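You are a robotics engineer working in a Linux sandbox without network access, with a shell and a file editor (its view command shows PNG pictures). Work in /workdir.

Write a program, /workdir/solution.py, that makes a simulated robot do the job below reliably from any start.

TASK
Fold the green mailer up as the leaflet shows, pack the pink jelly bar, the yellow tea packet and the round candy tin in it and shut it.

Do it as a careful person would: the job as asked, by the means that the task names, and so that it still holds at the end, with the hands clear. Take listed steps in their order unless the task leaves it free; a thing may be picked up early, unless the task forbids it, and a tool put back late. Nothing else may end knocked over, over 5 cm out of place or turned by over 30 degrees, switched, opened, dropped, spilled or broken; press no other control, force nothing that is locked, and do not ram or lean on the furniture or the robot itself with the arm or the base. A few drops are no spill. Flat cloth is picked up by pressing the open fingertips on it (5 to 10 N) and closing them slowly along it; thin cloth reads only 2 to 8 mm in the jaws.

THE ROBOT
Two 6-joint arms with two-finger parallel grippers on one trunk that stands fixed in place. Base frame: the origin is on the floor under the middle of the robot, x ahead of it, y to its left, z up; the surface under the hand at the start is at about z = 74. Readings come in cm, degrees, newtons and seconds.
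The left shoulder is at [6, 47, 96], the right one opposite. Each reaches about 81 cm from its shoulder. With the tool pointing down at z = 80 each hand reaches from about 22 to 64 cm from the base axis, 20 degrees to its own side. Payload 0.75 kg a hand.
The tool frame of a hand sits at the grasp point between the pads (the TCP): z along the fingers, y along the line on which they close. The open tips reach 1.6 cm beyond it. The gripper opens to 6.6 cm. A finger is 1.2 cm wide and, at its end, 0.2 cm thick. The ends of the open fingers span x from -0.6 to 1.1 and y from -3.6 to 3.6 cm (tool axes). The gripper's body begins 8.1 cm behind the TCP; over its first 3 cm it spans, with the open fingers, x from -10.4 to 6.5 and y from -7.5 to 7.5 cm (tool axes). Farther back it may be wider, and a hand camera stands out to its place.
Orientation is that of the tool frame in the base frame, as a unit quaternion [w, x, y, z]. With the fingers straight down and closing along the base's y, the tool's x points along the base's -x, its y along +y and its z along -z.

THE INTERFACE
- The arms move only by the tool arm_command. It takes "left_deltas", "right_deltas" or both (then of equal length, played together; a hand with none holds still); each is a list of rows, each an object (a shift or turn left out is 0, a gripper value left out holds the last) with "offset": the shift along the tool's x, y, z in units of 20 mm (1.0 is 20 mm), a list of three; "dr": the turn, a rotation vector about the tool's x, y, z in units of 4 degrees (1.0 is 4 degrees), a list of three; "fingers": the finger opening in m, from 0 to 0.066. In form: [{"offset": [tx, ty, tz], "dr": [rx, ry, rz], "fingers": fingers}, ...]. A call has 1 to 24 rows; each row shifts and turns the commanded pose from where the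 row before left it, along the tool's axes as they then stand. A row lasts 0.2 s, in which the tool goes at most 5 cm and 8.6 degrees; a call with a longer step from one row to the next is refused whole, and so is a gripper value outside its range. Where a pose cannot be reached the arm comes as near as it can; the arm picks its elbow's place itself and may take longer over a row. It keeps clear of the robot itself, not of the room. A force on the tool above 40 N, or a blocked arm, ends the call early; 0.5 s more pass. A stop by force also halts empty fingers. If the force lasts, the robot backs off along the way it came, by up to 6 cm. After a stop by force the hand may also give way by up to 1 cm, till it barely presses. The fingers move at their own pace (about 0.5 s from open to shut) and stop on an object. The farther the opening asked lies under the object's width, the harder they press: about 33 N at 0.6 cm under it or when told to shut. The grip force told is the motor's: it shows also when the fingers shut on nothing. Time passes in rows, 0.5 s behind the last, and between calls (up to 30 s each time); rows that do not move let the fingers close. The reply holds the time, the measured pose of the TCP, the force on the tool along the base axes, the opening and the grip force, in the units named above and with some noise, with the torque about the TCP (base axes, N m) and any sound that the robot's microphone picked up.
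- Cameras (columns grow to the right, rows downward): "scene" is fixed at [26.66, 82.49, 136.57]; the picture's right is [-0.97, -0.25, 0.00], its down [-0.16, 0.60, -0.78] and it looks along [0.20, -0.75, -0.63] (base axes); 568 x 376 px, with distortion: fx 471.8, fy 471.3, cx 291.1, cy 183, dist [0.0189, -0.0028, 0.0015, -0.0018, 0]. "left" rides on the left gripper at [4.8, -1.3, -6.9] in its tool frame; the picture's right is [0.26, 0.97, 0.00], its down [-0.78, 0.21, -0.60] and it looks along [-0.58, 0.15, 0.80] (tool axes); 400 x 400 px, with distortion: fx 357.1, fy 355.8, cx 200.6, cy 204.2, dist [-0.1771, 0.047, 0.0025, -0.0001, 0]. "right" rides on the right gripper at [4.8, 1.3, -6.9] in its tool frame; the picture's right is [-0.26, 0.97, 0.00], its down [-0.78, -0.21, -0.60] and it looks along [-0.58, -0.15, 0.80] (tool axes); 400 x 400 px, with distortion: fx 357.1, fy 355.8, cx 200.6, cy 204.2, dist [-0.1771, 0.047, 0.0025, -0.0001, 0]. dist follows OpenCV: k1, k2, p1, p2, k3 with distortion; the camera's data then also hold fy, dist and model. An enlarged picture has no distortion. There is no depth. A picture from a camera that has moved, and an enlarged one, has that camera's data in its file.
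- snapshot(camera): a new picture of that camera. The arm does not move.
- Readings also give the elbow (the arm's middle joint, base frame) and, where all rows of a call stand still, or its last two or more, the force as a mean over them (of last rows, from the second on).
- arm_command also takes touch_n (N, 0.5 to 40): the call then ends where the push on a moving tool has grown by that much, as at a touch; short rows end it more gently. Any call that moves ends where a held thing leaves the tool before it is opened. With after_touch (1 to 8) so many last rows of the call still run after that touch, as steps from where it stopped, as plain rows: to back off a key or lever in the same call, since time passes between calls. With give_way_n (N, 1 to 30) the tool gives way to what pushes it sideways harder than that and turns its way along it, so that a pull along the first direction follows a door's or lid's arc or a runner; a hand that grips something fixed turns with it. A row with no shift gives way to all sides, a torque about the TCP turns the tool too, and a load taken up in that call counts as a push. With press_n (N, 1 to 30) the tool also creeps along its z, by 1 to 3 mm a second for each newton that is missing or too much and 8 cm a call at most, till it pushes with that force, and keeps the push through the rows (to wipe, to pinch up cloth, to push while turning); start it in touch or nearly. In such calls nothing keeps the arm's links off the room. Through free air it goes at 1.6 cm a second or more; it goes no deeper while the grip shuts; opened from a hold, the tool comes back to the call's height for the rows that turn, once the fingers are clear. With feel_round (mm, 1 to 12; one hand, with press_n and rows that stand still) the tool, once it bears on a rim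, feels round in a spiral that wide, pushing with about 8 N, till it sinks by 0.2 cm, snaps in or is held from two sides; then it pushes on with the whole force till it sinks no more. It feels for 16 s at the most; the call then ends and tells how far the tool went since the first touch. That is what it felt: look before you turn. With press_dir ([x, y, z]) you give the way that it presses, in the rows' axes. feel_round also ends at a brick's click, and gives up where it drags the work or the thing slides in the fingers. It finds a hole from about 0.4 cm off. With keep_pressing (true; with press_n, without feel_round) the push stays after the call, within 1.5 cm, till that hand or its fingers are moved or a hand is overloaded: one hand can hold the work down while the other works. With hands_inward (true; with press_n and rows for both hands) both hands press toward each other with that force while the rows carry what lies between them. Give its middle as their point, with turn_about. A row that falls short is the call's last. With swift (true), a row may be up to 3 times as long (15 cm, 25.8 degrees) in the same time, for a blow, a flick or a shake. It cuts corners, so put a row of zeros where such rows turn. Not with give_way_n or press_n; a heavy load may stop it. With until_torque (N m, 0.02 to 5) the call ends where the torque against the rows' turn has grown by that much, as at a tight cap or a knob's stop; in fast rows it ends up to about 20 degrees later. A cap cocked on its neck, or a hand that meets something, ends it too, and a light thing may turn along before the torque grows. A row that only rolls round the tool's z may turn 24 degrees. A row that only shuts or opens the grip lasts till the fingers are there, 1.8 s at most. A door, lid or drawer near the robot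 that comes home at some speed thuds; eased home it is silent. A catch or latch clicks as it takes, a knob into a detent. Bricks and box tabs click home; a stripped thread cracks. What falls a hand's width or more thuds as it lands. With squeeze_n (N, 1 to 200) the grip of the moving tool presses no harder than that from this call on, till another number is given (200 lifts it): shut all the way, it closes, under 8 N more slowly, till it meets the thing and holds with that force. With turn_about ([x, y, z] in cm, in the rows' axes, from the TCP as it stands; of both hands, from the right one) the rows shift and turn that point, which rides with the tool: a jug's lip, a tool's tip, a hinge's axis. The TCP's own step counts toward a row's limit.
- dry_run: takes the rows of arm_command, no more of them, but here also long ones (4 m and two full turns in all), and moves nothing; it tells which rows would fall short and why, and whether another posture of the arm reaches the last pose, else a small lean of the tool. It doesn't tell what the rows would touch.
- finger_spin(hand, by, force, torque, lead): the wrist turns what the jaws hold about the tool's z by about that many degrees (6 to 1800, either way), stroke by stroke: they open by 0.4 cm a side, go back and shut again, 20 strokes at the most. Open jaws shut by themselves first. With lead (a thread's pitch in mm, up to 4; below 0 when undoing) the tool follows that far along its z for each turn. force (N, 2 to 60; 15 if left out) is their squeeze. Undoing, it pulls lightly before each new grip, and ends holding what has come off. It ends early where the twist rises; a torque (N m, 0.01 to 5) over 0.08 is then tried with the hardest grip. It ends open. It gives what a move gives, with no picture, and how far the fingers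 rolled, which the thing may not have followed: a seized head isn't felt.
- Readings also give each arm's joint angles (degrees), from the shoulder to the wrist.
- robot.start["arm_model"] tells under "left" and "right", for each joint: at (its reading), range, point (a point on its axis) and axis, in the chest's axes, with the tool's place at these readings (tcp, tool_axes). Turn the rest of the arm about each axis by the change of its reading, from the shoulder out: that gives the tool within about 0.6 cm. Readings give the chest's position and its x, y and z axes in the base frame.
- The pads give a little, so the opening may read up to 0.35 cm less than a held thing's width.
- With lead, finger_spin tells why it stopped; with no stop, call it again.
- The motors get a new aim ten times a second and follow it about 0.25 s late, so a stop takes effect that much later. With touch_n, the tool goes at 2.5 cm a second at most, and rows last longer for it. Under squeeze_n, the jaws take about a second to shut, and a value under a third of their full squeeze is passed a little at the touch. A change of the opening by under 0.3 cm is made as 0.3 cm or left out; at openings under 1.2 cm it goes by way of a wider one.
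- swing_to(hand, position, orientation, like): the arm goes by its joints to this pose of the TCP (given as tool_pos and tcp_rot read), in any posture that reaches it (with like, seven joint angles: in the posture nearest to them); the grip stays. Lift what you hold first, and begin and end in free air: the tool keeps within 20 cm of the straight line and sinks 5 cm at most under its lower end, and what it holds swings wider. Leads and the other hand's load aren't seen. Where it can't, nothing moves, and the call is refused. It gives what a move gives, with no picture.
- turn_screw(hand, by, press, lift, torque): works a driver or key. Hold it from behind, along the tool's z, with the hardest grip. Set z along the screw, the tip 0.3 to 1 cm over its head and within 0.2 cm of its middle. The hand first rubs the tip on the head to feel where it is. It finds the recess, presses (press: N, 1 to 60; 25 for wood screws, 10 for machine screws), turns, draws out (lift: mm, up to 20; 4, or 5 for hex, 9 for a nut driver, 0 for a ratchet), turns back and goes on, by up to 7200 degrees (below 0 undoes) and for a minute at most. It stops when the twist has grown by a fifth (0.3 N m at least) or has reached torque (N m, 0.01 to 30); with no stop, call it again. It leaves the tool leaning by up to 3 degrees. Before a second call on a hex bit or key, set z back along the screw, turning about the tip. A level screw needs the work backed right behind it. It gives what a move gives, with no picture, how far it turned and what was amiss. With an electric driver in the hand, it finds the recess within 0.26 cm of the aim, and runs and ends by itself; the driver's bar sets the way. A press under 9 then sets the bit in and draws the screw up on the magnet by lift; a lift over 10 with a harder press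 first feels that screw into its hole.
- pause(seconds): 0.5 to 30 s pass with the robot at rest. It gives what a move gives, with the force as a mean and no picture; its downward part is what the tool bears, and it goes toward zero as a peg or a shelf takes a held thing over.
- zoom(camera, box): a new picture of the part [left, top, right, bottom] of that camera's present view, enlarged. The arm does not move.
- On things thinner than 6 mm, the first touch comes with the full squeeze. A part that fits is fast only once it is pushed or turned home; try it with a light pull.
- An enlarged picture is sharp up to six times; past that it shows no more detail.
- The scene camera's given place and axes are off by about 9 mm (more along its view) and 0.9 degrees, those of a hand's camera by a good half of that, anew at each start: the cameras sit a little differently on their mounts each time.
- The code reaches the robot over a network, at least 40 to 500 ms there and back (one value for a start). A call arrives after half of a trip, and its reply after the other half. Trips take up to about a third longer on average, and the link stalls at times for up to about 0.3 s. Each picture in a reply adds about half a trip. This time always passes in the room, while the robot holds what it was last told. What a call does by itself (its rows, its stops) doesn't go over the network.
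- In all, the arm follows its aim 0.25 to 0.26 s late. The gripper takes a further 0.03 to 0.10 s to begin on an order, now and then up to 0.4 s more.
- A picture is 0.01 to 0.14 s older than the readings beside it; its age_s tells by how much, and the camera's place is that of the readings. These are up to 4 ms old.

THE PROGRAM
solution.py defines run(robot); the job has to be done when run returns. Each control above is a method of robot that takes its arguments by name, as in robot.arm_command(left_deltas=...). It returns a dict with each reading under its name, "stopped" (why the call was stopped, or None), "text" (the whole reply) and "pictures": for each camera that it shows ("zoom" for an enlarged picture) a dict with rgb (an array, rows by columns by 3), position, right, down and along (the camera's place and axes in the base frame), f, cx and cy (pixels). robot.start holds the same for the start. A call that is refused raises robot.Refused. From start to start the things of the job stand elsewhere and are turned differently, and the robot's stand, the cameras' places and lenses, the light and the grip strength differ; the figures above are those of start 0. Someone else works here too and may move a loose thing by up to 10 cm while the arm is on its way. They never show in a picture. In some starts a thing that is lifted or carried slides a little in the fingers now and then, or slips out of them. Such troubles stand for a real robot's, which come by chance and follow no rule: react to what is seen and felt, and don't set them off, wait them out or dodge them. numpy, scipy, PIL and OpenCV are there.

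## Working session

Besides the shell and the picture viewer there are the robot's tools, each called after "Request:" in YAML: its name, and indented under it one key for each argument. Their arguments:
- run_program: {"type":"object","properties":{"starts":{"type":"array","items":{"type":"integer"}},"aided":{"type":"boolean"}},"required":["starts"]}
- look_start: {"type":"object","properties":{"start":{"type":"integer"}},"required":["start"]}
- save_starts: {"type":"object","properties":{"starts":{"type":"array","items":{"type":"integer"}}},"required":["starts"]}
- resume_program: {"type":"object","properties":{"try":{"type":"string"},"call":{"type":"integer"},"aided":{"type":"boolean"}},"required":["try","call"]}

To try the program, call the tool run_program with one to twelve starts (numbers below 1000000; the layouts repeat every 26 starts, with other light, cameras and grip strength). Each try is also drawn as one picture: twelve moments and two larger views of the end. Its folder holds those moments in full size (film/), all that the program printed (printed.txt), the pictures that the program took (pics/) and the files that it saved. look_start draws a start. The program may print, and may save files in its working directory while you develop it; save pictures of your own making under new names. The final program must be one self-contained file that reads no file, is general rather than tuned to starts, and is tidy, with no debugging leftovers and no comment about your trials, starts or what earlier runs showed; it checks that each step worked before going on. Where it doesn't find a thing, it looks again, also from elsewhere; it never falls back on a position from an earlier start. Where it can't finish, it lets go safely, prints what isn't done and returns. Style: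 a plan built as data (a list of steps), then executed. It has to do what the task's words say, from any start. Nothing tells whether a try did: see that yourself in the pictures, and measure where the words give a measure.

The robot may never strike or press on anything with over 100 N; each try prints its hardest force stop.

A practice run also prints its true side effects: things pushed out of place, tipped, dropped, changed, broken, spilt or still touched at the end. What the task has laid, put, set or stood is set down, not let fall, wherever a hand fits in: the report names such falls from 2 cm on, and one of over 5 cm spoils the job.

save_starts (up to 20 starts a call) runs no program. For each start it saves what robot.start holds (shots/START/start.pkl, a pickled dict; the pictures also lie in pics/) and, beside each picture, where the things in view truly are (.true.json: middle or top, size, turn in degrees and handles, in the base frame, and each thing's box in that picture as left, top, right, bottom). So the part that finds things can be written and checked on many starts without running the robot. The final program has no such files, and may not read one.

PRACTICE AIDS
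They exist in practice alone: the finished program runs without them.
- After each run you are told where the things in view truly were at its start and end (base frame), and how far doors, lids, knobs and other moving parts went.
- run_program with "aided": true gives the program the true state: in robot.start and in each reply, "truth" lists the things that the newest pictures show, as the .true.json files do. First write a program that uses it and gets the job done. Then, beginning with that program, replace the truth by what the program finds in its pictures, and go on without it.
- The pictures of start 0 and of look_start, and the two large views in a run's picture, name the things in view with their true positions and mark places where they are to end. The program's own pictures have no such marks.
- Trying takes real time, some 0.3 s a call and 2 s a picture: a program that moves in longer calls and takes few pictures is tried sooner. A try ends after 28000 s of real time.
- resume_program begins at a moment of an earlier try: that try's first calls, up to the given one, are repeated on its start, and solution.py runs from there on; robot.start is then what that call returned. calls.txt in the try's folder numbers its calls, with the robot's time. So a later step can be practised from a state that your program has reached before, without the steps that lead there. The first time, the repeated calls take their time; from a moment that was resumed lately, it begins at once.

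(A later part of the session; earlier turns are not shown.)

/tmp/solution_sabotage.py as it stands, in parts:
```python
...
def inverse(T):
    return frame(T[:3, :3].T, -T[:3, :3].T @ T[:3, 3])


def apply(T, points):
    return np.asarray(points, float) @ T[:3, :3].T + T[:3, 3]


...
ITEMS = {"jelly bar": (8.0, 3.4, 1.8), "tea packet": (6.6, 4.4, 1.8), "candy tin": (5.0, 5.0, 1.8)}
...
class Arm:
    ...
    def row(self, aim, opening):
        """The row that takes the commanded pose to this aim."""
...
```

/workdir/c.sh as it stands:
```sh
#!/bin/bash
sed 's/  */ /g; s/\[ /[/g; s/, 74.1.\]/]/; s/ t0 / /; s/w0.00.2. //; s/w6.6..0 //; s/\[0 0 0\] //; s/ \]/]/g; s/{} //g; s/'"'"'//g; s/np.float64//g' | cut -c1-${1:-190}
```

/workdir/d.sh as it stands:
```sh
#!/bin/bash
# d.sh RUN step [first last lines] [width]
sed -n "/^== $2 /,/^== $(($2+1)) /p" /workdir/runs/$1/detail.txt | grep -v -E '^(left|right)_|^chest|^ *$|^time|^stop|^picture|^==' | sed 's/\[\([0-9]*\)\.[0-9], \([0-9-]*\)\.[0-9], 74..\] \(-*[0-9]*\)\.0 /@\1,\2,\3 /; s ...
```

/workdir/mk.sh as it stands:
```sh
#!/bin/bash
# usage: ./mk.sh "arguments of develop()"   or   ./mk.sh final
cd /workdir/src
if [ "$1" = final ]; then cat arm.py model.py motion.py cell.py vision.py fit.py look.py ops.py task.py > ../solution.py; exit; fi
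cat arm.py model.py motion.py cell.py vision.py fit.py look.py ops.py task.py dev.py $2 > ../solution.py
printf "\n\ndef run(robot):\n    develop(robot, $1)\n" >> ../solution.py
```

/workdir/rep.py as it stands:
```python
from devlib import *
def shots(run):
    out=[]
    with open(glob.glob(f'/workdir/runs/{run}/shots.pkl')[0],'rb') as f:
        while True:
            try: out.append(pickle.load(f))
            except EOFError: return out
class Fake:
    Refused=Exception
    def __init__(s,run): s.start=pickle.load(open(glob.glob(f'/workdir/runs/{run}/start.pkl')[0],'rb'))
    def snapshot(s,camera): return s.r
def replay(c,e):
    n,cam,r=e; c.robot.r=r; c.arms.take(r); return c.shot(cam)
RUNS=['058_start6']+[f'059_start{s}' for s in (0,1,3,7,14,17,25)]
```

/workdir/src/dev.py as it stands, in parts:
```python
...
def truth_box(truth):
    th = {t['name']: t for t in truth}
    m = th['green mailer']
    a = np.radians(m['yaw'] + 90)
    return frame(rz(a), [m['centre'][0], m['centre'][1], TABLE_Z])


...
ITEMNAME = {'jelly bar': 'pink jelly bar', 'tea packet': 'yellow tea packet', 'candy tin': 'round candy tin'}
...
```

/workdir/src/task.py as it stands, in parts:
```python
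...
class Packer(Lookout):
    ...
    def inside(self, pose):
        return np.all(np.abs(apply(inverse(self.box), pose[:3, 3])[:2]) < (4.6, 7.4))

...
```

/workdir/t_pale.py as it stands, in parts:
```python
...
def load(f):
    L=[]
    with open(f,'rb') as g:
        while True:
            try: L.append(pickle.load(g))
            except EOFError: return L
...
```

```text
truly, at the start (base frame, cm): green mailer middle [37.0, 21.5, 74.1], turned -79.0 degrees; pink jelly bar middle [49.7, -9.4, 75.8], turned 112.0 degrees; green mailer inside top [37.4, 21.6, 74.3], turned -79.0 degrees; yellow tea packet middle [42.7, -12.3, 75.8], turned 112.0 degrees; round candy tin middle [57.5, -6.3, 75.8], turned 112.0 degrees; green mailer right inner wall middle [40.3, 4.2, 74.1], turned to -0.0 degrees (shut 90.0, open 0.0); green mailer front wall middle [29.1, 20.0, 74.1], turned to -0.0 degrees (shut 90.0, open 0.0); preserves board middle [50.3, -9.2, 74.4], turned 112.0 degrees; green mailer back wall middle [44.9, 23.0, 74.1], turned to -0.0 degrees (shut 90.0, open 0.0); green mailer right wall top middle [39.7, 7.3, 74.1], turned to -0.0 degrees (shut 90.0, open 0.0); green mailer right outer wall middle [39.1, 10.5, 74.1], turned to -0.0 degrees (shut 90.0, open 0.0); green mailer left outer wall middle [34.9, 32.6, 74.1], turned to -0.0 degrees (shut 90.0, open 0.0); green mailer right front ear middle [31.2, 10.0, 74.1], turned to -0.0 degrees (shut 90.0, open 0.0); green mailer left front ear middle [27.3, 30.1, 74.1], turned to -0.0 degrees (shut 90.0, open 0.0); green mailer right back ear middle [46.7, 12.9, 74.1], turned to 0.0 degrees (shut 90.0, open 0.0); green mailer left back ear middle [42.9, 33.1, 74.1], turned to 0.0 degrees (shut 90.0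, open 0.0)
truly, at the end (base frame, cm): green mailer middle [37.5, 9.7, 74.1], turned -65.0 degrees; napkin middle [46.1, 77.1, 75.6], its own corners [[37.4, 81.1, 74.5], [48.9, 85.6, 74.6], [51.9, 70.7, 77.3], [44.6, 67.8, 74.4]], 37% lying open; preserves board middle [50.1, -9.3, 74.4], turned 112.0 degrees; green mailer left wall top middle [34.1, 17.0, 80.0], turned to 80.0 degrees (shut 90.0, open 0.0); green mailer right wall top middle [40.9, 2.5, 80.0], turned to 79.2 degrees (shut 90.0, open 0.0); green mailer left outer wall middle [33.9, 17.3, 77.1], turned to 89.6 degrees (shut 90.0, open 0.0); green mailer left inner wall middle [34.2, 16.6, 77.3], turned to 99.2 degrees (shut 90.0, open 0.0); green mailer left lid wing middle [34.6, 16.2, 77.6], turned to 93.2 degrees (shut 90.0, open 0.0); green mailer right outer wall middle [41.1, 2.2, 77.1], turned to 89.6 degrees (shut 90.0, open 0.0); green mailer right inner wall middle [40.8, 2.8, 77.3], turned to 99.9 degrees (shut 90.0, open 0.0); green mailer right lid wing middle [40.7, 3.4, 77.6], turned to 92.2 degrees (shut 90.0, open 0.0); green mailer front wall middle [32.8, 7.5, 77.0], turned to 89.3 degrees (shut 90.0, open 0.0); green mailer tuck flap middle [33.1, 7.6, 76.9], turned to 88.0 degrees (shut 90.0, open 0.0)
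truly, parts that move: green mailer right inner wall turns from 90 (shut) to 0 (open) degrees: -0 at the start, -0 to 111.1 on the way, 99.9 at the end; green mailer front wall turns from 90 (shut) to 0 (open) degrees: -0 at the start, -0 to 135.3 on the way, 89.3 at the end; green mailer back wall turns from 90 (shut) to 0 (open) degrees: -0 at the start, -0 to 154.8 on the way, 91.2 at the end; green mailer right wall top turns from 90 (shut) to 0 (open) degrees: -0 at the start, -0.7 to 98.6 on the way, 79.2 at the end; green mailer right outer wall turns from 90 (shut) to 0 (open) degrees: -0 at the start, -0.2 to 90.4 on the way, 89.6 at the end; green mailer left outer wall turns from 90 (shut) to 0 (open) degrees: -0 at the start, -0 to 90.4 on the way, 89.6 at the end; green mailer right front ear turns from 90 (shut) to 0 (open) degrees: -0 at the start, -1.3 to 169.1 on the way, 89.5 at the end; green mailer left front ear turns from 90 (shut) to 0 (open) degrees: -0 at the start, -1.2 to 168.7 on the way, 89.4 at the end

start 134: the program ran to its end; ended at 901 s after 370 calls; force stops 0; side effects: none; picture: runs/083_start134/film.png
truly, at the start (base frame, cm): green mailer middle [38.6, 15.4, 74.1], turned -78.0 degrees; pink jelly bar middle [43.6, -19.2, 75.8], turned -87.0 degrees; green mailer inside top [39.0, 15.5, 74.3], turned -78.0 degrees; yellow tea packet middle [51.2, -18.8, 75.8], turned -87.0 degrees; round candy tin middle [35.3, -19.6, 75.8], turned -87.0 degrees; green mailer right outer wall middle [40.9, 4.4, 74.1], turned to -0.0 degrees (shut 90.0, open 0.0); green mailer right back ear middle [48.4, 7.0, 74.1], turned to 0.0 degrees (shut 90.0, open 0.0); green mailer back wall middle [46.5, 17.0,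 74.1], turned to -0.0 degrees (shut 90.0, open 0.0); green mailer right wall top middle [41.5, 1.2, 74.1], turned to -0.0 degrees (shut 90.0, open 0.0); green mailer right front ear middle [32.9, 3.8, 74.1], turned to -0.0 degrees (shut 90.0, open 0.0); green mailer front wall middle [30.8, 13.8, 74.1], turned to -0.0 degrees (shut 90.0, open 0.0); green mailer right inner wall middle [42.2, -1.9, 74.1], turned to -0.0 degrees (shut 90.0, open 0.0); green mailer right lid wing middle [56.1, 9.5, 74.1], turned to 0.0 degrees (shut 90.0, open 0.0); green mailer lid middle [54.2, 18.6, 74.1], turned to -0.0 degrees (shut 90.0, open 0.0); green mailer left outer wall middle [36.3, 26.4, 74.1], turned to -0.0 degrees (shut 90.0, open 0.0); green mailer left back ear middle [44.3, 27.0, 74.1], turned to 0.0 degrees (shut 90.0, open 0.0)
truly, at the end (base frame, cm): preserves board middle [43.0, -19.2, 74.4], turned -87.0 degrees; green mailer right wall top middle [40.8, -3.6, 80.0], turned to 81.4 degrees (shut 90.0, open 0.0); green mailer right outer wall middle [40.9, -3.9, 77.1], turned to 89.6 degrees (shut 90.0, open 0.0); green mailer right inner wall middle [40.6, -3.3, 77.2], turned to 97.8 degrees (shut 90.0, open 0.0); green mailer front wall middle [32.3, 0.9, 77.0], turned to 89.2 degrees (shut 90.0, open 0.0); green mailer lid middle [36.9, 3.4, 79.7], turned to 91.4 degrees (shut 90.0, open 0.0); green mailer back wall middle [41.3, 5.9, 77.1], turned to 91.3 degrees (shut 90.0, open 0.0)
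truly, parts that move: green mailer right outer wall turns from 90 (shut) to 0 (open) degrees: -0 at the start, -0.5 to 90.4 on the way, 89.6 at the end; green mailer right back ear turns from 90 (shut) to 0 (open) degrees: 0 at the start, -55.3 to 168.1 on the way, 89.5 at the end; green mailer back wall turns from 90 (shut) to 0 (open) degrees: -0 at the start, -1.9 to 156.4 on the way, 91.3 at the end; green mailer right wall top turns from 90 (shut) to 0 (open) degrees: -0 at the start, -0.8 to 99.1 on the way, 81.4 at the end; green mailer right front ear turns from 90 (shut) to 0 (open) degrees: -0 at the start, -9 to 169.4 on the way, 89.4 at the end; green mailer front wall turns from 90 (shut) to 0 (open) degrees: -0 at the start, -0 to 140 on the way, 89.2 at the end; green mailer right inner wall turns from 90 (shut) to 0 (open) degrees: -0 at the start, -0 to 109.3 on the way, 97.8 at the end; green mailer right lid wing turns from 90 (shut) to 0 (open) degrees: 0 at the start, -3.3 to 172 on the way, 91.4 at the end

start 135: the program ran to its end; ended at 1060 s after 411 calls; force stops 0; side effects: none; picture: runs/083_start135/film.png
truly, at the start (base frame, cm): green mailer middle [33.8, 18.4, 74.1], turned -59.0 degrees; pink jelly bar middle [33.9, -19.0, 75.8], turned -167.0 degrees; green mailer inside top [34.1, 18.6, 74.3], turned -59.0 degrees; yellow tea packet middle [35.6, -26.4, 75.8], turned -167.0 degrees; round candy tin middle [32.1, -10.8, 75.8], turned -167.0 degrees; green mailer front wall middle [26.9, 14.3, 74.1], turned to -0.0 degrees (shut 90.0, open 0.0); green mailer right front ear middle [32.3, 5.5, 74.1], turned to -0.0 degrees (shut 90.0, open 0.0); green mailer right outer wall middle [39.6, 8.8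, 74.1], turned to -0.0 degrees (shut 90.0, open 0.0); green mailer back wall middle [40.7, 22.6, 74.1], turned to -0.0 degrees (shut 90.0, open 0.0); green mailer right wall top middle [41.3, 6.0, 74.1], turned to -0.0 degrees (shut 90.0, open 0.0); green mailer left front ear middle [21.7, 23.1, 74.1], turned to -0.0 degrees (shut 90.0, open 0.0); green mailer left outer wall middle [28.0, 28.0, 74.1], turned to -0.0 degrees (shut 90.0, open 0.0); green mailer right back ear middle [45.9, 13.7, 74.1], turned to 0.0 degrees (shut 90.0, open 0.0); green mailer right inner wall middle [42.9, 3.3, 74.1], turned to -0.0 degrees (shut 90.0, open 0.0); green mailer left back ear middle [35.3, 31.2, 74.1], turned to 0.0 degrees (shut 90.0, open 0.0); green mailer left wall top middle [26.3, 30.8, 74.1], turned to -0.0 degrees (shut 90.0, open 0.0)
truly, at the end (base frame, cm): preserves board middle [33.8, -18.4, 74.4], turned -168.0 degrees; napkin middle [36.1, 72.0, 75.6], its own corners [[27.4, 76.1, 74.5], [38.9, 80.6, 74.6], [41.9, 65.7, 77.3], [34.6, 62.8, 74.4]], 37% lying open; green mailer right wall top middle [41.1, 2.2, 80.0], turned to 83.0 degrees (shut 90.0, open 0.0); green mailer left wall top middle [34.2, 16.7, 80.0], turned to 79.1 degrees (shut 90.0, open 0.0); green mailer left outer wall middle [34.1, 17.0, 77.1], turned to 89.6 degrees (shut 90.0, open 0.0); green mailer right outer wall middle [41.2, 1.9, 77.1], turned to 89.6 degrees (shut 90.0, open 0.0); green mailer left inner wall middle [34.4, 16.3, 77.3], turned to 100.1 degrees (shut 90.0, open 0.0); green mailer right inner wall middle [40.9, 2.5, 77.2], turned to 96.2 degrees (shut 90.0, open 0.0); green mailer left lid wing middle [34.7, 15.9, 77.6], turned to 92.6 degrees (shut 90.0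, open 0.0); green mailer front wall middle [32.9, 7.2, 77.0], turned to 89.1 degrees (shut 90.0, open 0.0)
truly, parts that move: green mailer front wall turns from 90 (shut) to 0 (open) degrees: -0 at the start, -0 to 134.3 on the way, 89.1 at the end; green mailer right front ear turns from 90 (shut) to 0 (open) degrees: -0 at the start, -1 to 168.6 on the way, 89.4 at the end; green mailer right outer wall turns from 90 (shut) to 0 (open) degrees: -0 at the start, -0.3 to 90.4 on the way, 89.6 at the end; green mailer back wall turns from 90 (shut) to 0 (open) degrees: -0 at the start, -0 to 155.4 on the way, 91.3 at the end; green mailer right wall top turns from 90 (shut) to 0 (open) degrees: -0 at the start, -0.7 to 99 on the way, 83 at the end; green mailer left front ear turns from 90 (shut) to 0 (open) degrees: -0 at the start, -1 to 168.4 on the way, 89.5 at the end; green mailer left outer wall turns from 90 (shut) to 0 (open) degrees: -0 at the start, -0 to 90.4 on the way, 89.6 at the end; green mailer right back ear turns from 90 (shut) to 0 (open) degrees: 0 at the start, -55.9 to 169.3 on the way, 89.5 at the end

start 136: the program ran to its end; ended at 1090 s after 458 calls; force stops 1, the hardest at 40 N; side effects: none; picture: runs/083_start136/film.png
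truly, at the start (base frame, cm): green mailer middle [32.1, 3.1, 74.1], turned -98.0 degrees; pink jelly bar middle [38.9, -23.8, 75.8], turned -78.0 degrees; green mailer inside top [32.5, 3.0, 74.3], turned -98.0 degrees; yellow tea packet middle [46.3, -22.3, 75.8], turned -78.0 degrees; round candy tin middle [30.6, -25.5, 75.8], turned -78.0 degrees; preserves board middle [38.3, -24.0, 74.4], turned -78.0 degrees; green mailer right inner wall middle [29.7, -14.4, 74.1], turned to -0.0 degrees (shut 90.0, open 0.0); green mailer front wall middle [24.2, 4.2, 74.1], turned to -0.0 degrees (shut 90.0, open 0.0); green mailer right wall top middle [30.1, -11.3, 74.1], turned to -0.0 degrees (shut 90.0, open 0.0); green mailer left front ear middle [25.7, 14.3, 74.1], turned to -0.0 degrees (shut 90.0, open 0.0); green mailer left outer wall middle [33.6, 14.2, 74.1], turned to -0.0 degrees (shut 90.0, open 0.0); green mailer back wall middle [40.1, 2.0, 74.1], turned to -0.0 degrees (shut 90.0, open 0.0); green mailer right outer wall middle [30.6, -8.1, 74.1], turned to -0.0 degrees (shut 90.0, open 0.0); green mailer left wall top middle [34.1, 17.4, 74.1], turned to -0.0 degrees (shut 90.0, open 0.0); green mailer right back ear middle [38.5, -8.1, 74.1], turned to 0.0 degrees (shut 90.0, open 0.0); green mailer left back ear middle [41.3, 12.1, 74.1], turned to 0.0 degrees (shut 90.0, open 0.0)
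truly, at the end (base frame, cm): preserves board middle [38.3, -24.0, 74.4], turned -78.0 degrees; green mailer right wall top middle [40.7, -5.1, 80.0], turned to 80.5 degrees (shut 90.0, open 0.0); green mailer right outer wall middle [40.9, -5.4, 77.1], turned to 89.6 degrees (shut 90.0, open 0.0); green mailer right inner wall middle [40.5, -4.8, 77.2], turned to 98.7 degrees (shut 90.0, open 0.0); green mailer front wall middle [32.3, -0.6, 77.0], turned to 89.1 degrees (shut 90.0, open 0.0); green mailer lid middle [36.9, 1.9, 79.7], turned to 91.4 degrees (shut 90.0, open 0.0); green mailer back wall middle [41.4, 4.3, 77.1], turned to 91.3 degrees (shut 90.0, open 0.0); green mailer left wall top middle [33.1, 9.0, 80.0], turned to 80.7 degrees (shut 90.0, open 0.0); green mailer left lid wing middle [33.6, 8.3, 77.6], turned to 91.2 degrees (shut 90.0, open 0.0)
truly, parts that move: green mailer right inner wall turns from 90 (shut) to 0 (open) degrees: -0 at the start, -0.1 to 109.2 on the way, 98.7 at the end; green mailer front wall turns from 90 (shut) to 0 (open) degrees: -0 at the start, -0 to 137.7 on the way, 89.1 at the end; green mailer right wall top turns from 90 (shut) to 0 (open) degrees: -0 at the start, -0.8 to 99 on the way, 80.5 at the end; green mailer left front ear turns from 90 (shut) to 0 (open) degrees: -0 at the start, -5.7 to 169.6 on the way, 89.4 at the end; green mailer left outer wall turns from 90 (shut) to 0 (open) degrees: -0 at the start, -0 to 90.4 on the way, 89.6 at the end; green mailer back wall turns from 90 (shut) to 0 (open) degrees: -0 at the start, -0 to 157.5 on the way, 91.3 at the end; green mailer right outer wall turns from 90 (shut) to 0 (open) degrees: -0 at the start, -0.8 to 90.4 on the way, 89.6 at the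 end; green mailer left wall top turns from 90 (shut) to 0 (open) degrees: -0 at the start, -0 to 99.4 on the way, 80.7 at the end

start 137: the program ran to its end; ended at 971 s after 415 calls; force stops 0; side effects: none; picture: runs/083_start137/film.png
truly, at the start (base frame, cm): green mailer middle [38.7, 10.1, 74.1], turned -57.0 degrees; pink jelly bar middle [43.5, -21.8, 75.8], turned 93.0 degrees; green mailer inside top [39.1, 10.3, 74.3], turned -57.0 degrees; yellow tea packet middle [35.9, -22.2, 75.8], turned 93.0 degrees; round candy tin middle [51.8, -21.4, 75.8], turned 93.0 degrees; preserves board middle [44.1, -21.8, 74.4], turned 93.0 degrees; green mailer front wall middle [32.0, 5.7, 74.1], turned to -0.0 degrees (shut 90.0, open 0.0); green mailer left front ear middle [26.5, 14.4, 74.1], turned to -0.0 degrees (shut 90.0, open 0.0); green mailer right inner wall middle [48.3, -4.7, 74.1], turned to -0.0 degrees (shut 90.0, open 0.0); green mailer right front ear middle [37.7, -2.8, 74.1], turned to -0.0 degrees (shut 90.0, open 0.0); green mailer left outer wall middle [32.6, 19.5, 74.1], turned to -0.0 degrees (shut 90.0, open 0.0); green mailer right wall top middle [46.6, -2.1, 74.1], turned to -0.0 degrees (shut 90.0, open 0.0); green mailer left wall top middle [30.9, 22.3, 74.1], turned to -0.0 degrees (shut 90.0, open 0.0); green mailer right outer wall middle [44.9, 0.7, 74.1], turned to -0.0 degrees (shut 90.0, open 0.0); green mailer left inner wall middle [29.1, 24.9, 74.1], turned to -0.0 degrees (shut 90.0, open 0.0); green mailer back wall middle [45.5, 14.5, 74.1], turned to -0.0 degrees (shut 90.0, open 0.0)
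truly, at the end (base frame, cm): preserves board middle [44.0, -21.8, 74.4], turned 93.0 degrees; green mailer right wall top middle [41.7, -1.9, 80.0], turned to 79.6 degrees (shut 90.0, open 0.0); green mailer right outer wall middle [41.9, -2.1, 77.1], turned to 89.6 degrees (shut 90.0, open 0.0); green mailer right inner wall middle [41.5, -1.5, 77.3], turned to 99.5 degrees (shut 90.0, open 0.0); green mailer front wall middle [33.2, 2.5, 77.0], turned to 89.3 degrees (shut 90.0, open 0.0); green mailer lid middle [37.8, 5.1, 79.7], turned to 91.5 degrees (shut 90.0, open 0.0); green mailer left wall top middle [33.7, 12.1, 80.0], turned to 80.4 degrees (shut 90.0, open 0.0)
truly, parts that move: green mailer front wall turns from 90 (shut) to 0 (open) degrees: -0 at the start, -0 to 139.7 on the way, 89.3 at the end; green mailer left front ear turns from 90 (shut) to 0 (open) degrees: -0 at the start, -8.5 to 168.7 on the way, 89.4 at the end; green mailer right inner wall turns from 90 (shut) to 0 (open) degrees: -0 at the start, -0 to 111 on the way, 99.5 at the end; green mailer right front ear turns from 90 (shut) to 0 (open) degrees: -0 at the start, -8.5 to 171.3 on the way, 89.5 at the end; green mailer left outer wall turns from 90 (shut) to 0 (open) degrees: -0 at the start, -0 to 90.4 on the way, 89.6 at the end; green mailer right wall top turns from 90 (shut) to 0 (open) degrees: -0 at the start, -0.8 to 99 on the way, 79.6 at the end; green mailer left wall top turns from 90 (shut) to 0 (open) degrees: -0 at the start, -0.2 to 99.4 on the way, 80.4 at the end; green mailer right outer wall turns from 90 (shut) to 0 (open) degrees: -0 at the start, -0.5 to 90.5 on the way, 89.6 at the end

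start 146: the program ran to its end; ended at 969 s after 382 calls; force stops 0; side effects: none; picture: runs/083_start146/film.png
truly, at the start (base frame, cm): green mailer middle [27.4, 8.4, 74.1], turned -60.0 degrees; pink jelly bar middle [36.2, -24.4, 75.8], turned -82.0 degrees; green mailer inside top [27.7, 8.6, 74.3], turned -60.0 degrees; yellow tea packet middle [43.7, -23.4, 75.8], turned -82.0 degrees; round candy tin middle [27.9, -25.5, 75.8], turned -82.0 degrees; green mailer right back ear middle [39.3, 3.5, 74.1], turned to 0.0 degrees (shut 90.0, open 0.0); green mailer back wall middle [34.4, 12.4, 74.1], turned to -0.0 degrees (shut 90.0, open 0.0); green mailer right outer wall middle [32.9, -1.3, 74.1], turned to -0.0 degrees (shut 90.0, open 0.0); green mailer right wall top middle [34.5, -4.1, 74.1], turned to -0.0 degrees (shut 90.0, open 0.0); green mailer right lid wing middle [45.8, 8.3, 74.1], turned to 0.0 degrees (shut 90.0, open 0.0); green mailer lid middle [41.2, 16.3, 74.1], turned to -0.0 degrees (shut 90.0, open 0.0); preserves board middle [35.6, -24.5, 74.4], turned -82.0 degrees; green mailer right inner wall middle [36.1, -6.9, 74.1], turned to -0.0 degrees (shut 90.0, open 0.0); green mailer right front ear middle [25.6, -4.4, 74.1], turned to -0.0 degrees (shut 90.0, open 0.0); green mailer front wall middle [20.4, 4.5, 74.1], turned to -0.0 degrees (shut 90.0, open 0.0); green mailer left back ear middle [29.2, 21.3, 74.1], turned to 0.0 degrees (shut 90.0, open 0.0)
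truly, at the end (base frame, cm): napkin middle [36.1, 62.0, 75.6], its own corners [[27.4, 66.1, 74.5], [38.9, 70.6, 74.6], [41.9, 55.7, 77.3], [34.6, 52.8, 74.4]], 37% lying open; preserves board middle [35.6, -24.5, 74.4], turned -82.0 degrees; green mailer right wall top middle [41.9, -2.1, 80.0], turned to 79.6 degrees (shut 90.0, open 0.0); green mailer right outer wall middle [42.1, -2.4, 77.1], turned to 89.6 degrees (shut 90.0, open 0.0); green mailer right inner wall middle [41.7, -1.8, 77.3], turned to 99.6 degrees (shut 90.0, open 0.0); green mailer front wall middle [33.5, 2.4, 77.0], turned to 89.2 degrees (shut 90.0, open 0.0); green mailer lid middle [38.0, 4.9, 79.7], turned to 91.4 degrees (shut 90.0, open 0.0); green mailer left wall top middle [34.1, 11.9, 80.0], turned to 80.7 degrees (shut 90.0, open 0.0)
truly, parts that move: green mailer right back ear turns from 90 (shut) to 0 (open) degrees: 0 at the start, -65.2 to 168.7 on the way, 89.5 at the end; green mailer back wall turns from 90 (shut) to 0 (open) degrees: -0 at the start, -0 to 157.6 on the way, 91.2 at the end; green mailer right outer wall turns from 90 (shut) to 0 (open) degrees: -0 at the start, -0.9 to 90.4 on the way, 89.6 at the end; green mailer right wall top turns from 90 (shut) to 0 (open) degrees: -0 at the start, -0.8 to 99 on the way, 79.6 at the end; green mailer right lid wing turns from 90 (shut) to 0 (open) degrees: 0 at the start, -7.3 to 172 on the way, 92.1 at the end; green mailer lid turns from 90 (shut) to 0 (open) degrees: -0 at the start, -34.6 to 91.4 on the way, 91.4 at the end; green mailer right inner wall turns from 90 (shut) to 0 (open) degrees: -0 at the start, -0 to 111.4 on the way, 99.6 at the end; green mailer right front ear turns from 90 (shut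) to 0 (open) degrees: -0 at the start, -9.7 to 171 on the way, 89.4 at the end
```

```bash
cd /workdir && wc -c runs/083_start*/printed.txt | tail -1; tail -n 32 runs/083_start120/calls.txt | cut -c1-100 | paste -sd'|'; python - <<'EOF'
import glob,cv2,numpy as np
F=sorted(glob.glob('/workdir/runs/083_start120/pics/*.png'))[-8:]
ims=[cv2.resize(cv2.imread(f),(400,400)) for f in F]
for im,f in zip(ims,F): cv2.putText(im,f.split('/')[-1][:-4],(3,18),0,0.6,(0,0,255),2)
cv2.imwrite('/workdir/v/s120.png',np.vstack([np.hstack(ims[i:i+4]) for i in range(0,8,4)]))
EOF
sed -n '/^def lid_tip/,/^def item_key/p' src/ops.py | grep -A 14 -E "^def (press_lid|lower_lid)"
```

```text
0 total
373 953.9 s arm_command|374 957.5 s arm_command|375 960.9 s arm_command|376 964.4 s arm_command|377 964.7 s snapshot|378 969.3 s arm_command|379 972.1 s arm_command|380 973.7 s arm_command|381 975.9 s arm_command|382 977.9 s arm_command|383 981.9 s arm_command|384 982.1 s snapshot|385 987.0 s arm_command|386 989.3 s arm_command|387 989.6 s snapshot|388 994.2 s arm_command|389 996.6 s arm_command|390 998.6 s arm_command|391 1001.1 s arm_command|392 1005.7 s arm_command|393 1010.0 s arm_command|394 1012.2 s arm_command|395 1013.8 s arm_command|396 1015.6 s arm_command|397 1017.7 s arm_command|398 1019.9 s arm_command|399 1023.5 s arm_command|400 1028.0 s arm_command|401 1028.3 s snapshot|402 1028.7 s snapshot|403 1034.8 s arm_command|404 1039.3 s arm_command
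def press_lid(hand):
    """Let the flap go and press the lid home."""
    at = partial(lid_tip, hand)
    return [along(hand, [at(69, 6.6, 24, 3.9), at(72, 6.8, 8, 5)], step=0.8),
            along(hand, [at(80, 7, -4, 5.5), at(90, 7, -8, 5.5, push=4), at(93, 7, -8, 5.5, push=8)], step=0.6),
            along(hand, [at(90, 7, -8, 5.5), at(90, 7, -8, 5.5, 4)], step=0.8)]


def item_key(x, y, z, opening):
```

View /workdir/v/s120.png

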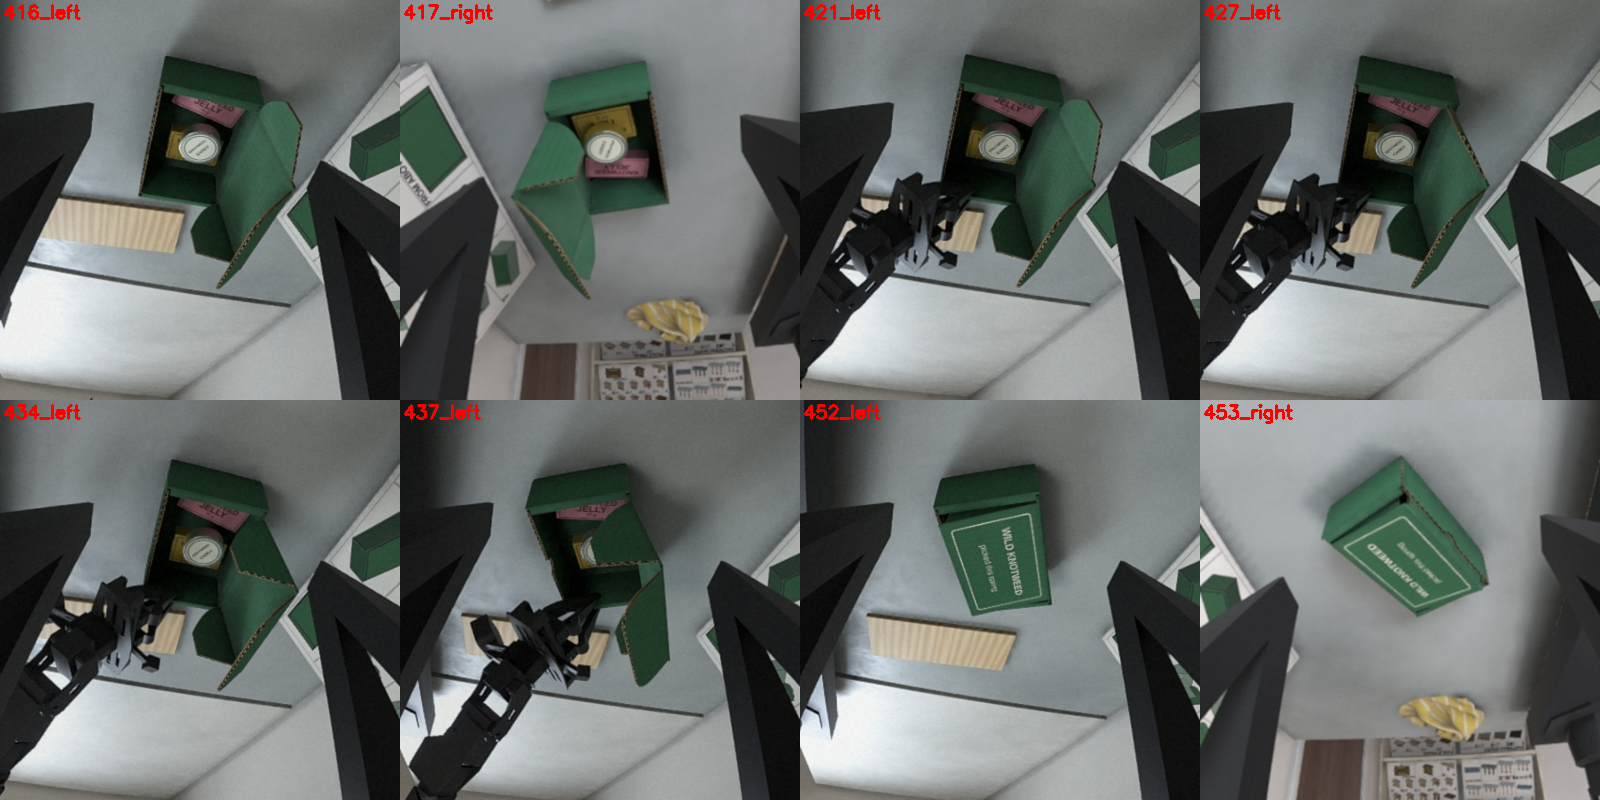

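```bash
cd /workdir && grep -n -i "stop\|force" runs/083_start120/calls.txt | head -5; python - <<'EOF'
import glob,cv2,numpy as np,json
F=sorted(glob.glob('/workdir/runs/083_start120/pics/*.png'))
def pink(f):
    im=cv2.imread(f).astype(int); b,g,r=im.transpose(2,0,1); return ((r-g>0.2*r)&(b>=g-3)&(r>60)).sum()
S=[f for f in F if int(f.split('/')[-1][:3])>290]
print([(f.split('/')[-1][:-4],int(pink(f))) for f in S][:32])
EOF
```

```text
[('293_left', 1), ('304_left', 0), ('309_right', 6), ('310_left', 542), ('312_right', 2398), ('314_right', 17624), ('319_left', 58), ('326_right', 1678), ('327_left', 1590), ('329_right', 2121), ('331_right', 1401), ('333_right', 0), ('343_left', 1569), ('344_right', 1736), ('346_right', 1405), ('348_right', 0), ('353_left', 1567), ('359_right', 1630), ('360_left', 854), ('363_right', 2081), ('365_right', 1322), ('367_right', 0), ('371_left', 867), ('378_right', 1134), ('379_left', 917), ('381_right', 1931), ('387_right', 959), ('389_right', 998), ('397_right', 942), ('399_right', 1050), ('406_right', 1076), ('413_right', 940)]
```

```bash
cd /workdir && python - <<'EOF'
import glob,cv2,numpy as np
N=['314_right','319_left','326_right','329_right','346_right','363_right','381_right','417_right']
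ims=[]
for n in N:
    im=cv2.imread(f'/workdir/runs/083_start120/pics/{n}.png')
    if n not in N[:2]:
        b,g,r=im.astype(int).transpose(2,0,1); y,x=np.nonzero((r-g>0.2*r)&(b>=g-3)&(r>60)); cx,cy=np.clip(int(np.median(x)),100,300),np.clip(int(np.median(y)),100,300)
        im=im[cy-100:cy+100,cx-100:cx+100]
    im=cv2.resize(im,(330,330),interpolation=cv2.INTER_CUBIC); cv2.putText(im,n,(3,18),0,0.6,(0,0,255),2); ims.append(im)
cv2.imwrite('/workdir/v/s120.png',np.vstack([np.hstack(ims[i:i+4]) for i in range(0,8,4)]))
EOF
```

```text
(no output)
```

View /workdir/v/s120.png

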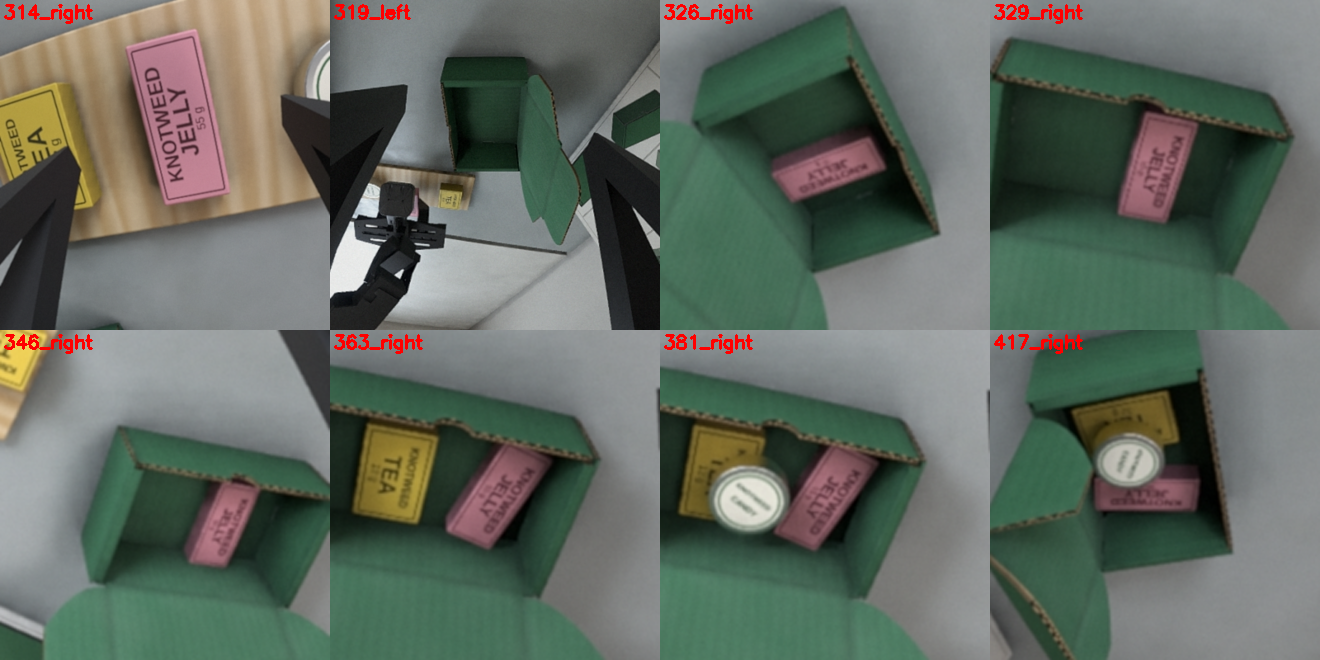

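```bash
cd /workdir && cat > t_gap.py <<'EOF'
from t_pale import *
for f in sorted(glob.glob('runs/*/inside.pkl')):
    run=f.split('/')[1]; row={}
    for n,name,level,box,raw,t in load(f):
        T={x['name']:x for x in raw.get('truth',[])}
        if 'green mailer' not in T: continue
        B=inverse(truth_box(raw['truth'])); a=T['green mailer']['yaw']+90
        row[name]={k:np.r_[apply(B,T[ITEMNAME[k]]['centre'])[:2],(T[ITEMNAME[k]]['yaw']-a+90)%180-90] for k in ITEMS if ITEMNAME[k] in T}
    try: print(run[9:],row['jelly bar']['jelly bar'].round(1),'->',(row['tea packet']['jelly bar']-row['jelly bar']['jelly bar']).round(1),row['tea packet']['tea packet'].round(1),end=' | ')
    except KeyError: pass
EOF
python t_gap.py | sed 's/  */ /g; s/\[ /[/g; s/ \]/]/g'; awk '$1>=296 && $1<=322' runs/083_start120/calls.txt | awk '{printf "%s:%s%s ",$1,$2,substr($4,1,1)}'; ./mk.sh "last=20"
```

```text
1 [1. 2.4 0.] -> [-0. 0.4 -4.] [0.8 -2.6 -1.] | 21 [1. 2.6 1.] -> [-0. 0.1 -1.] [1.2 -2.7 0.] | 4 [0.9 2.6 1.] -> [-0. 0.5 -5.] [1.1 -2.5 0.] | 6 [0.9 2.5 0.] -> [0. 0.2 -1.] [0.5 -2.6 0.] | 9 [1. 2.4 0.] -> [-0.2 0.4 -5.] [0.9 -2.5 -1.] | 10 [1. 2.6 0.] -> [-0.1 0.4 -3.] [0.6 -2.3 0.] | 28 [1. 2.6 0.] -> [-0.4 0.1 0.] [0.5 -2.4 1.] | 48 [0.9 2.3 -1.] -> [-0.1 0.9 -7.] [0.8 -2.5 0.] | 49 [0.9 2.7 1.] -> [0.1 0.1 -1.] [0.9 -2.3 1.] | 51 [1. 2.7 0.] -> [-0.1 0.3 -2.] [0.9 -2.5 0.] | 54 [0.4 2.5 2.] -> [0.2 0.5 -3.] [0.9 -2.4 -3.] | 62 [0.9 2.3 -1.] -> [-0. 0.4 0.] [0.3 -2.7 0.] | 65 [1. 2.7 1.] -> [-0.2 0.1 -1.] [0.7 -2.4 0.] | 74 [1. 2.5 0.] -> [-0.3 0.2 0.] [0.8 -2.4 0.] | 75 [1. 2.4 -1.] -> [-0.2 0.2 -4.] [0.5 -2.4 -2.] | 76 [1. 2.5 1.] -> [-0.2 1. -7.] [0.8 -2.3 -2.] | 77 [1. 2.6 1.] -> [-0.2 0.3 -3.] [0.8 -2.3 -1.] | 78 [0.9 2.8 0.] -> [0. 0.5 -4.] [0.8 -2.1 -1.] | 79 [1.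 2.2 0.] -> [-0.3 1.2 -4.] [0.9 -2.3 -1.] | 81 [1.1 2.7 0.] -> [-0.1 0.4 -4.] [0.9 -2.1 -1.] | 82 [1. 2.4 0.] -> [-0. 0.6 -2.] [1. -2.7 -1.] | 84 [1. 2.2 1.] -> [-0.4 1.3 -14.] [1. -2.4 0.] | 85 [1. 2.4 0.] -> [-0. 0.3 -2.] [1.3 -2.5 -1.] | 86 [0.9 2.4 0.] -> [0.1 0.3 -1.] [0.8 -2.6 0.] | 87 [0.9 2.3 0.] -> [-0.1 0.6 -4.] [0.5 -2.6 0.] | 88 [1. 2.8 0.] -> [-0. 0. -1.] [0.7 -2.3 -1.] | 89 [1. 2.2 0.] -> [-0.1 0.8 -3.] [0.9 -2.2 0.] | 100 [-0.1 1.9 1.] -> [0.6 2. -8.] [0.7 -2.5 0.] | 101 [1. 2.6 0.] -> [-0. 0.1 -1.] [0.9 -2.6 0.] | 102 [1.1 2.6 0.] -> [-0.2 0.3 0.] [1. -2.2 0.] | 103 [1. 2.8 0.] -> [-0. 0.3 -2.] [0.9 -2.2 0.] | 106 [0.9 2.6 -1.] -> [0.1 0.2 0.] [0.6 -2.2 -1.] | 109 [1. 2.4 1.] -> [-0.4 1.1 -12.] [0.5 -2.1 -1.] | 90 [0.9 2.7 0.] -> [0.1 0.1 -1.] [0.6 -2.4 0.] | 91 [1. 2.5 0.] -> [-0.1 0.4 0.] [0.6 -2.2 0.] | 92 [1. 2.5 0.] -> [-0.1 0.4 -3.] [0.6 -2.3 0.] | 95 [0.9 2.6 0.] -> [0. 0.3 -2.] [0.6 -2.6 0.] | 296:762.8a 297:763.1s 298:763.5s 299:768.1a 300:768.4s 301:772.4a 302:772.7s 303:775.5a 304:776.9a 305:778.7p 306:779.9a 307:780.2s 308:785.5a 309:789.0a 310:790.6a 311:792.2a 312:797.4a 313:797.7s 314:798.2s 315:802.1a 316:802.4s 317:805.7a 318:806.0s 319:809.8a 320:810.1s 321:812.9a 322:814.7a 
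```

Request:
run_program:
  starts: [120]
  aided: true

```text
start 120: the program ran to its end; ended at 1193 s after 531 calls; force stops 0; side effects: none; picture: runs/084_start120/film.png
truly, at the start (base frame, cm): green mailer middle [27.4, 8.4, 74.1], turned -60.0 degrees; pink jelly bar middle [36.2, -24.4, 75.8], turned -82.0 degrees; green mailer inside top [27.7, 8.6, 74.3], turned -60.0 degrees; yellow tea packet middle [43.7, -23.4, 75.8], turned -82.0 degrees; round candy tin middle [27.9, -25.5, 75.8], turned -82.0 degrees; green mailer right outer wall middle [32.9, -1.3, 74.1], turned to -0.0 degrees (shut 90.0, open 0.0); green mailer right front ear middle [25.6, -4.4, 74.1], turned to -0.0 degrees (shut 90.0, open 0.0); green mailer right wall top middle [34.5, -4.1, 74.1], turned to -0.0 degrees (shut 90.0, open 0.0); green mailer front wall middle [20.4, 4.5, 74.1], turned to -0.0 degrees (shut 90.0, open 0.0); green mailer right back ear middle [39.3, 3.5, 74.1], turned to 0.0 degrees (shut 90.0, open 0.0); green mailer right inner wall middle [36.1, -6.9, 74.1], turned to -0.0 degrees (shut 90.0, open 0.0); green mailer back wall middle [34.4, 12.4, 74.1], turned to -0.0 degrees (shut 90.0, open 0.0); preserves board middle [35.6, -24.5, 74.4], turned -82.0 degrees; green mailer right lid wing middle [45.8, 8.3, 74.1], turned to 0.0 degrees (shut 90.0, open 0.0); green mailer left outer wall middle [21.8, 18.2, 74.1], turned to -0.0 degrees (shut 90.0, open 0.0); green mailer lid middle [41.2, 16.3, 74.1], turned to -0.0 degrees (shut 90.0, open 0.0)
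truly, at the end (base frame, cm): preserves board middle [35.6, -24.5, 74.4], turned -82.0 degrees; green mailer right wall top middle [41.8, -3.9, 80.0], turned to 80.4 degrees (shut 90.0, open 0.0); green mailer right outer wall middle [41.9, -4.2, 77.1], turned to 89.6 degrees (shut 90.0, open 0.0); green mailer right inner wall middle [41.6, -3.6, 77.2], turned to 98.8 degrees (shut 90.0, open 0.0); green mailer front wall middle [33.3, 0.5, 77.0], turned to 89.3 degrees (shut 90.0, open 0.0); green mailer lid middle [37.9, 3.1, 79.7], turned to 91.5 degrees (shut 90.0, open 0.0)
truly, parts that move: green mailer right outer wall turns from 90 (shut) to 0 (open) degrees: -0 at the start, -1 to 90.4 on the way, 89.6 at the end; green mailer right front ear turns from 90 (shut) to 0 (open) degrees: -0 at the start, -10.2 to 166.2 on the way, 89.4 at the end; green mailer right wall top turns from 90 (shut) to 0 (open) degrees: -0 at the start, -0.8 to 99.1 on the way, 80.4 at the end; green mailer front wall turns from 90 (shut) to 0 (open) degrees: -0 at the start, -0 to 140.5 on the way, 89.3 at the end; green mailer right back ear turns from 90 (shut) to 0 (open) degrees: 0 at the start, -63.7 to 167 on the way, 89.5 at the end; green mailer right inner wall turns from 90 (shut) to 0 (open) degrees: -0 at the start, -0.1 to 110.8 on the way, 98.8 at the end; green mailer back wall turns from 90 (shut) to 0 (open) degrees: -0 at the start, -0 to 158.8 on the way, 91.2 at the end; green mailer right lid wing turns from 90 (shut) to 0 (open) degrees: 0 at the start, -9.5 to 172 on the way, 93.4 at the end
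```

```bash
cd /workdir && cp old/final_083.py solution.py; cut -c1-170 runs/084_start120/log.txt | grep -v " x1 "; for s in 12 13; do ./d.sh 084_start120 $s | cut -c1-120 | grep -v "ITEM.*tin\|LOOK\|park"; done; ./d.sh 084_start120 20 | cut -c1-70 | tail -9
```

```text
miss [-0.16  0.49] -0.4
found [27.24  8.89 29.64] 16.75 60.5 [ 35.5 -23.5] [-0.5  0.1  0.4  2.2 -0.2  1.8] [-2.1 -0.5  0.1  7.1  0.4  0.8]
  ! 116 Trouble('the front panel stands at 14 degrees') []
1 [54] start the front wall's fold x2 t=317 cpu=26 [34 11 21] f=32
  ! 372 Trouble('the jelly bar is not in the hand') ['pack', 'pack', 'carry_in']
399 INSIDE jelly bar [1.  2.8 0.3] 0 true [(array([0.13, 2.08, 1.2 ]), -179, 0)]
12 [354] pack the jelly bar x2 t=898 cpu=76 [45  1 18] 
end [37.8, 3.1, 74.1] -60.0 t0 bw=92 fw=89 l=92 rbe=90 riw=99 rlw=93 row=90 rwt=80 tf=88
drag [41. 11.9 -4.37] -> [44. 0. 20.]
355 dragged r [-5.46 -2.1 4.12] lag0.1 w0.23/29 [-6 -1 1] @43,-0,-71 t1 bw=89 fw=89 lfe=89 liw=99 low=90 lwt=80 l=-14 rb
356 go r [-5.48 -6.3 7.66] lag0.2 w3.42/0 [15 5 -8] @44,-0,-71 bw=89 fw=89 lfe=89 liw=99 lwt=80 l=-14 rbe=89 riw=98 row=
363 ITEM tea packet (array([43.65, -22.88, 74.9]), 97) [([43.7, -23.4, 75.8], -82.0)]
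363 ITEM jelly bar (array([36.08, -23.93, 74.9]), 97) [([36.2, -24.4, 75.8], -82.0)]
GRASP jelly bar [-15.07 -19.25 2.78] 0.8
365 ITEM jelly bar (array([36.17, -23.74, 74.9]), 97) [([36.2, -24.4, 75.8], -82.0)]
GRASP jelly bar [-14.93 -19.1 2.78] 0.8
372 to r [-3.89 -5.15 8.54] lag8.5 w0.00/7 [2 1 0] @44,-0,-71 bw=89 fw=89 liw=99 lwt=80 l=-14 rbe=89 rfe=89 riw=98 row=9
TROUBLE Trouble(the jelly bar is not in the hand)
380 ITEM tea packet (array([43.62, -22.91, 74.9]), 97) [([43.7, -23.4, 75.8], -82.0)]
380 ITEM jelly bar (array([40.23, -12.3 , 74.]), 141) [([40.3, -12.8, 74.9], -39.0)]
GRASP jelly bar [-7.01 -11.15 1.88] -0.18
382 ITEM jelly bar (array([40.22, -12.23, 74.]), 141) [([40.3, -12.8, 74.9], -39.0)]
GRASP jelly bar [-6.99 -11.08 1.88] -0.24
390 to r [-0.17 2.75 8.25] lag0.7 w3.38/6 [0 1 0] @43,0,-72 bw=89 fw=89 lbe=89 liw=99 llw=9 low=90 lwt=80 l=-14 rfe=89 r
391 go r [1.5 3.13 1.16] lag0.7 w3.38/5 [1 2 5] @45,0,-72 bw=89 fw=89 lbe=89 liw=99 low=90 lwt=80 rbe=89 rfe=89 riw=98 r
392 go r [1.68 3. 1.03] lag0.6 w3.95/0 [7 7 6] @45,1,-72 bw=89 fw=89 lbe=89 liw=99 low=90 lwt=80 rbe=89 rfe=89 riw=98 ro
393 go r [0.26 2.89 8.74] lag0.2 w3.95/0 [3 2 -8] @44,0,-72 bw=89 fw=89 lbe=89 liw=99 llw=9 low=90 lwt=80 l=-14 rfe=89 r
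399 SEEN jelly bar True 19.1
402 ITEM tea packet (array([43.64, -22.87, 74.9]), 98) [([43.7, -23.4, 75.8], -82.0)]
GRASP tea packet [-8.28 -21.67 2.78] 0.8
404 ITEM tea packet (array([43.7 , -22.73, 74.9]), 97) [([43.7, -23.4, 75.8], -82.0)]
GRASP tea packet [-8.18 -21.56 2.78] 0.8
411 to r [0.72 -2.4 8.73] lag0.3 w4.33/5 [-14 -13 1] @44,0,-72 bw=89 fw=89 lwt=80 l=-14 rbe=89 rfe=89 riw=98 row=90 rwt=
412 go r [1.03 -2.25 0.79] lag0.2 w4.33/5 [7 4 2] @44,0,-72 bw=89 fw=89 lbe=89 liw=99 low=90 l=-14 rbe=89 rfe=89 riw=98 
413 go r [1.04 -2.18 0.64] lag0.2 w5.05/0 [-5 -5 4] @44,0,-71 bw=89 fw=89 lbe=89 liw=99 low=90 l=-14 rbe=89 rfe=89 riw=9
414 go r [0.69 -2.24 8.32] lag0.6 w5.05/0 [-1 -1 -8] @44,0,-71 bw=89 fw=89 liw=99 lwt=80 l=-14 rbe=89 rfe=89 riw=98 row=
420 SEEN tea packet True 24.8
420 INSIDE tea packet [1. -2.3 0.3] 0 true [(array([0.74, -2.6 , 1.2]), 0, 0)]
517 park right
518 go l [-0.09 0.16 10.86] lag0.7 w3.23/1 [-1 -3 6] @38,2,-60 bw=91 f
519 go l [-1.06 0.21 9.35] lag0.7 w3.23/2 [3 14 5] @38,3,-60 bw=91 fw=
520 go l [-1.16 0.36 8.08] lag0.2 w5.02/1 [0 1 -5] @38,3,-60 bw=92 fw=
521 go l [-1.9 0.65 5.84] lag0.2 w5.55/0 [-1 7 14] @37,3,-61 bw=91 fw=
522 go l [-1.76 0.56 9.53] lag0.4 w5.62/0 [0 2 -8] @37,3,-60 bw=91 fw=
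527 LOOK lr m0 [37.6 3.5 29.1] l=94 fl=106 lw=97 rw=95 miss [0.01 -0.0
529 park left
530 park right
```

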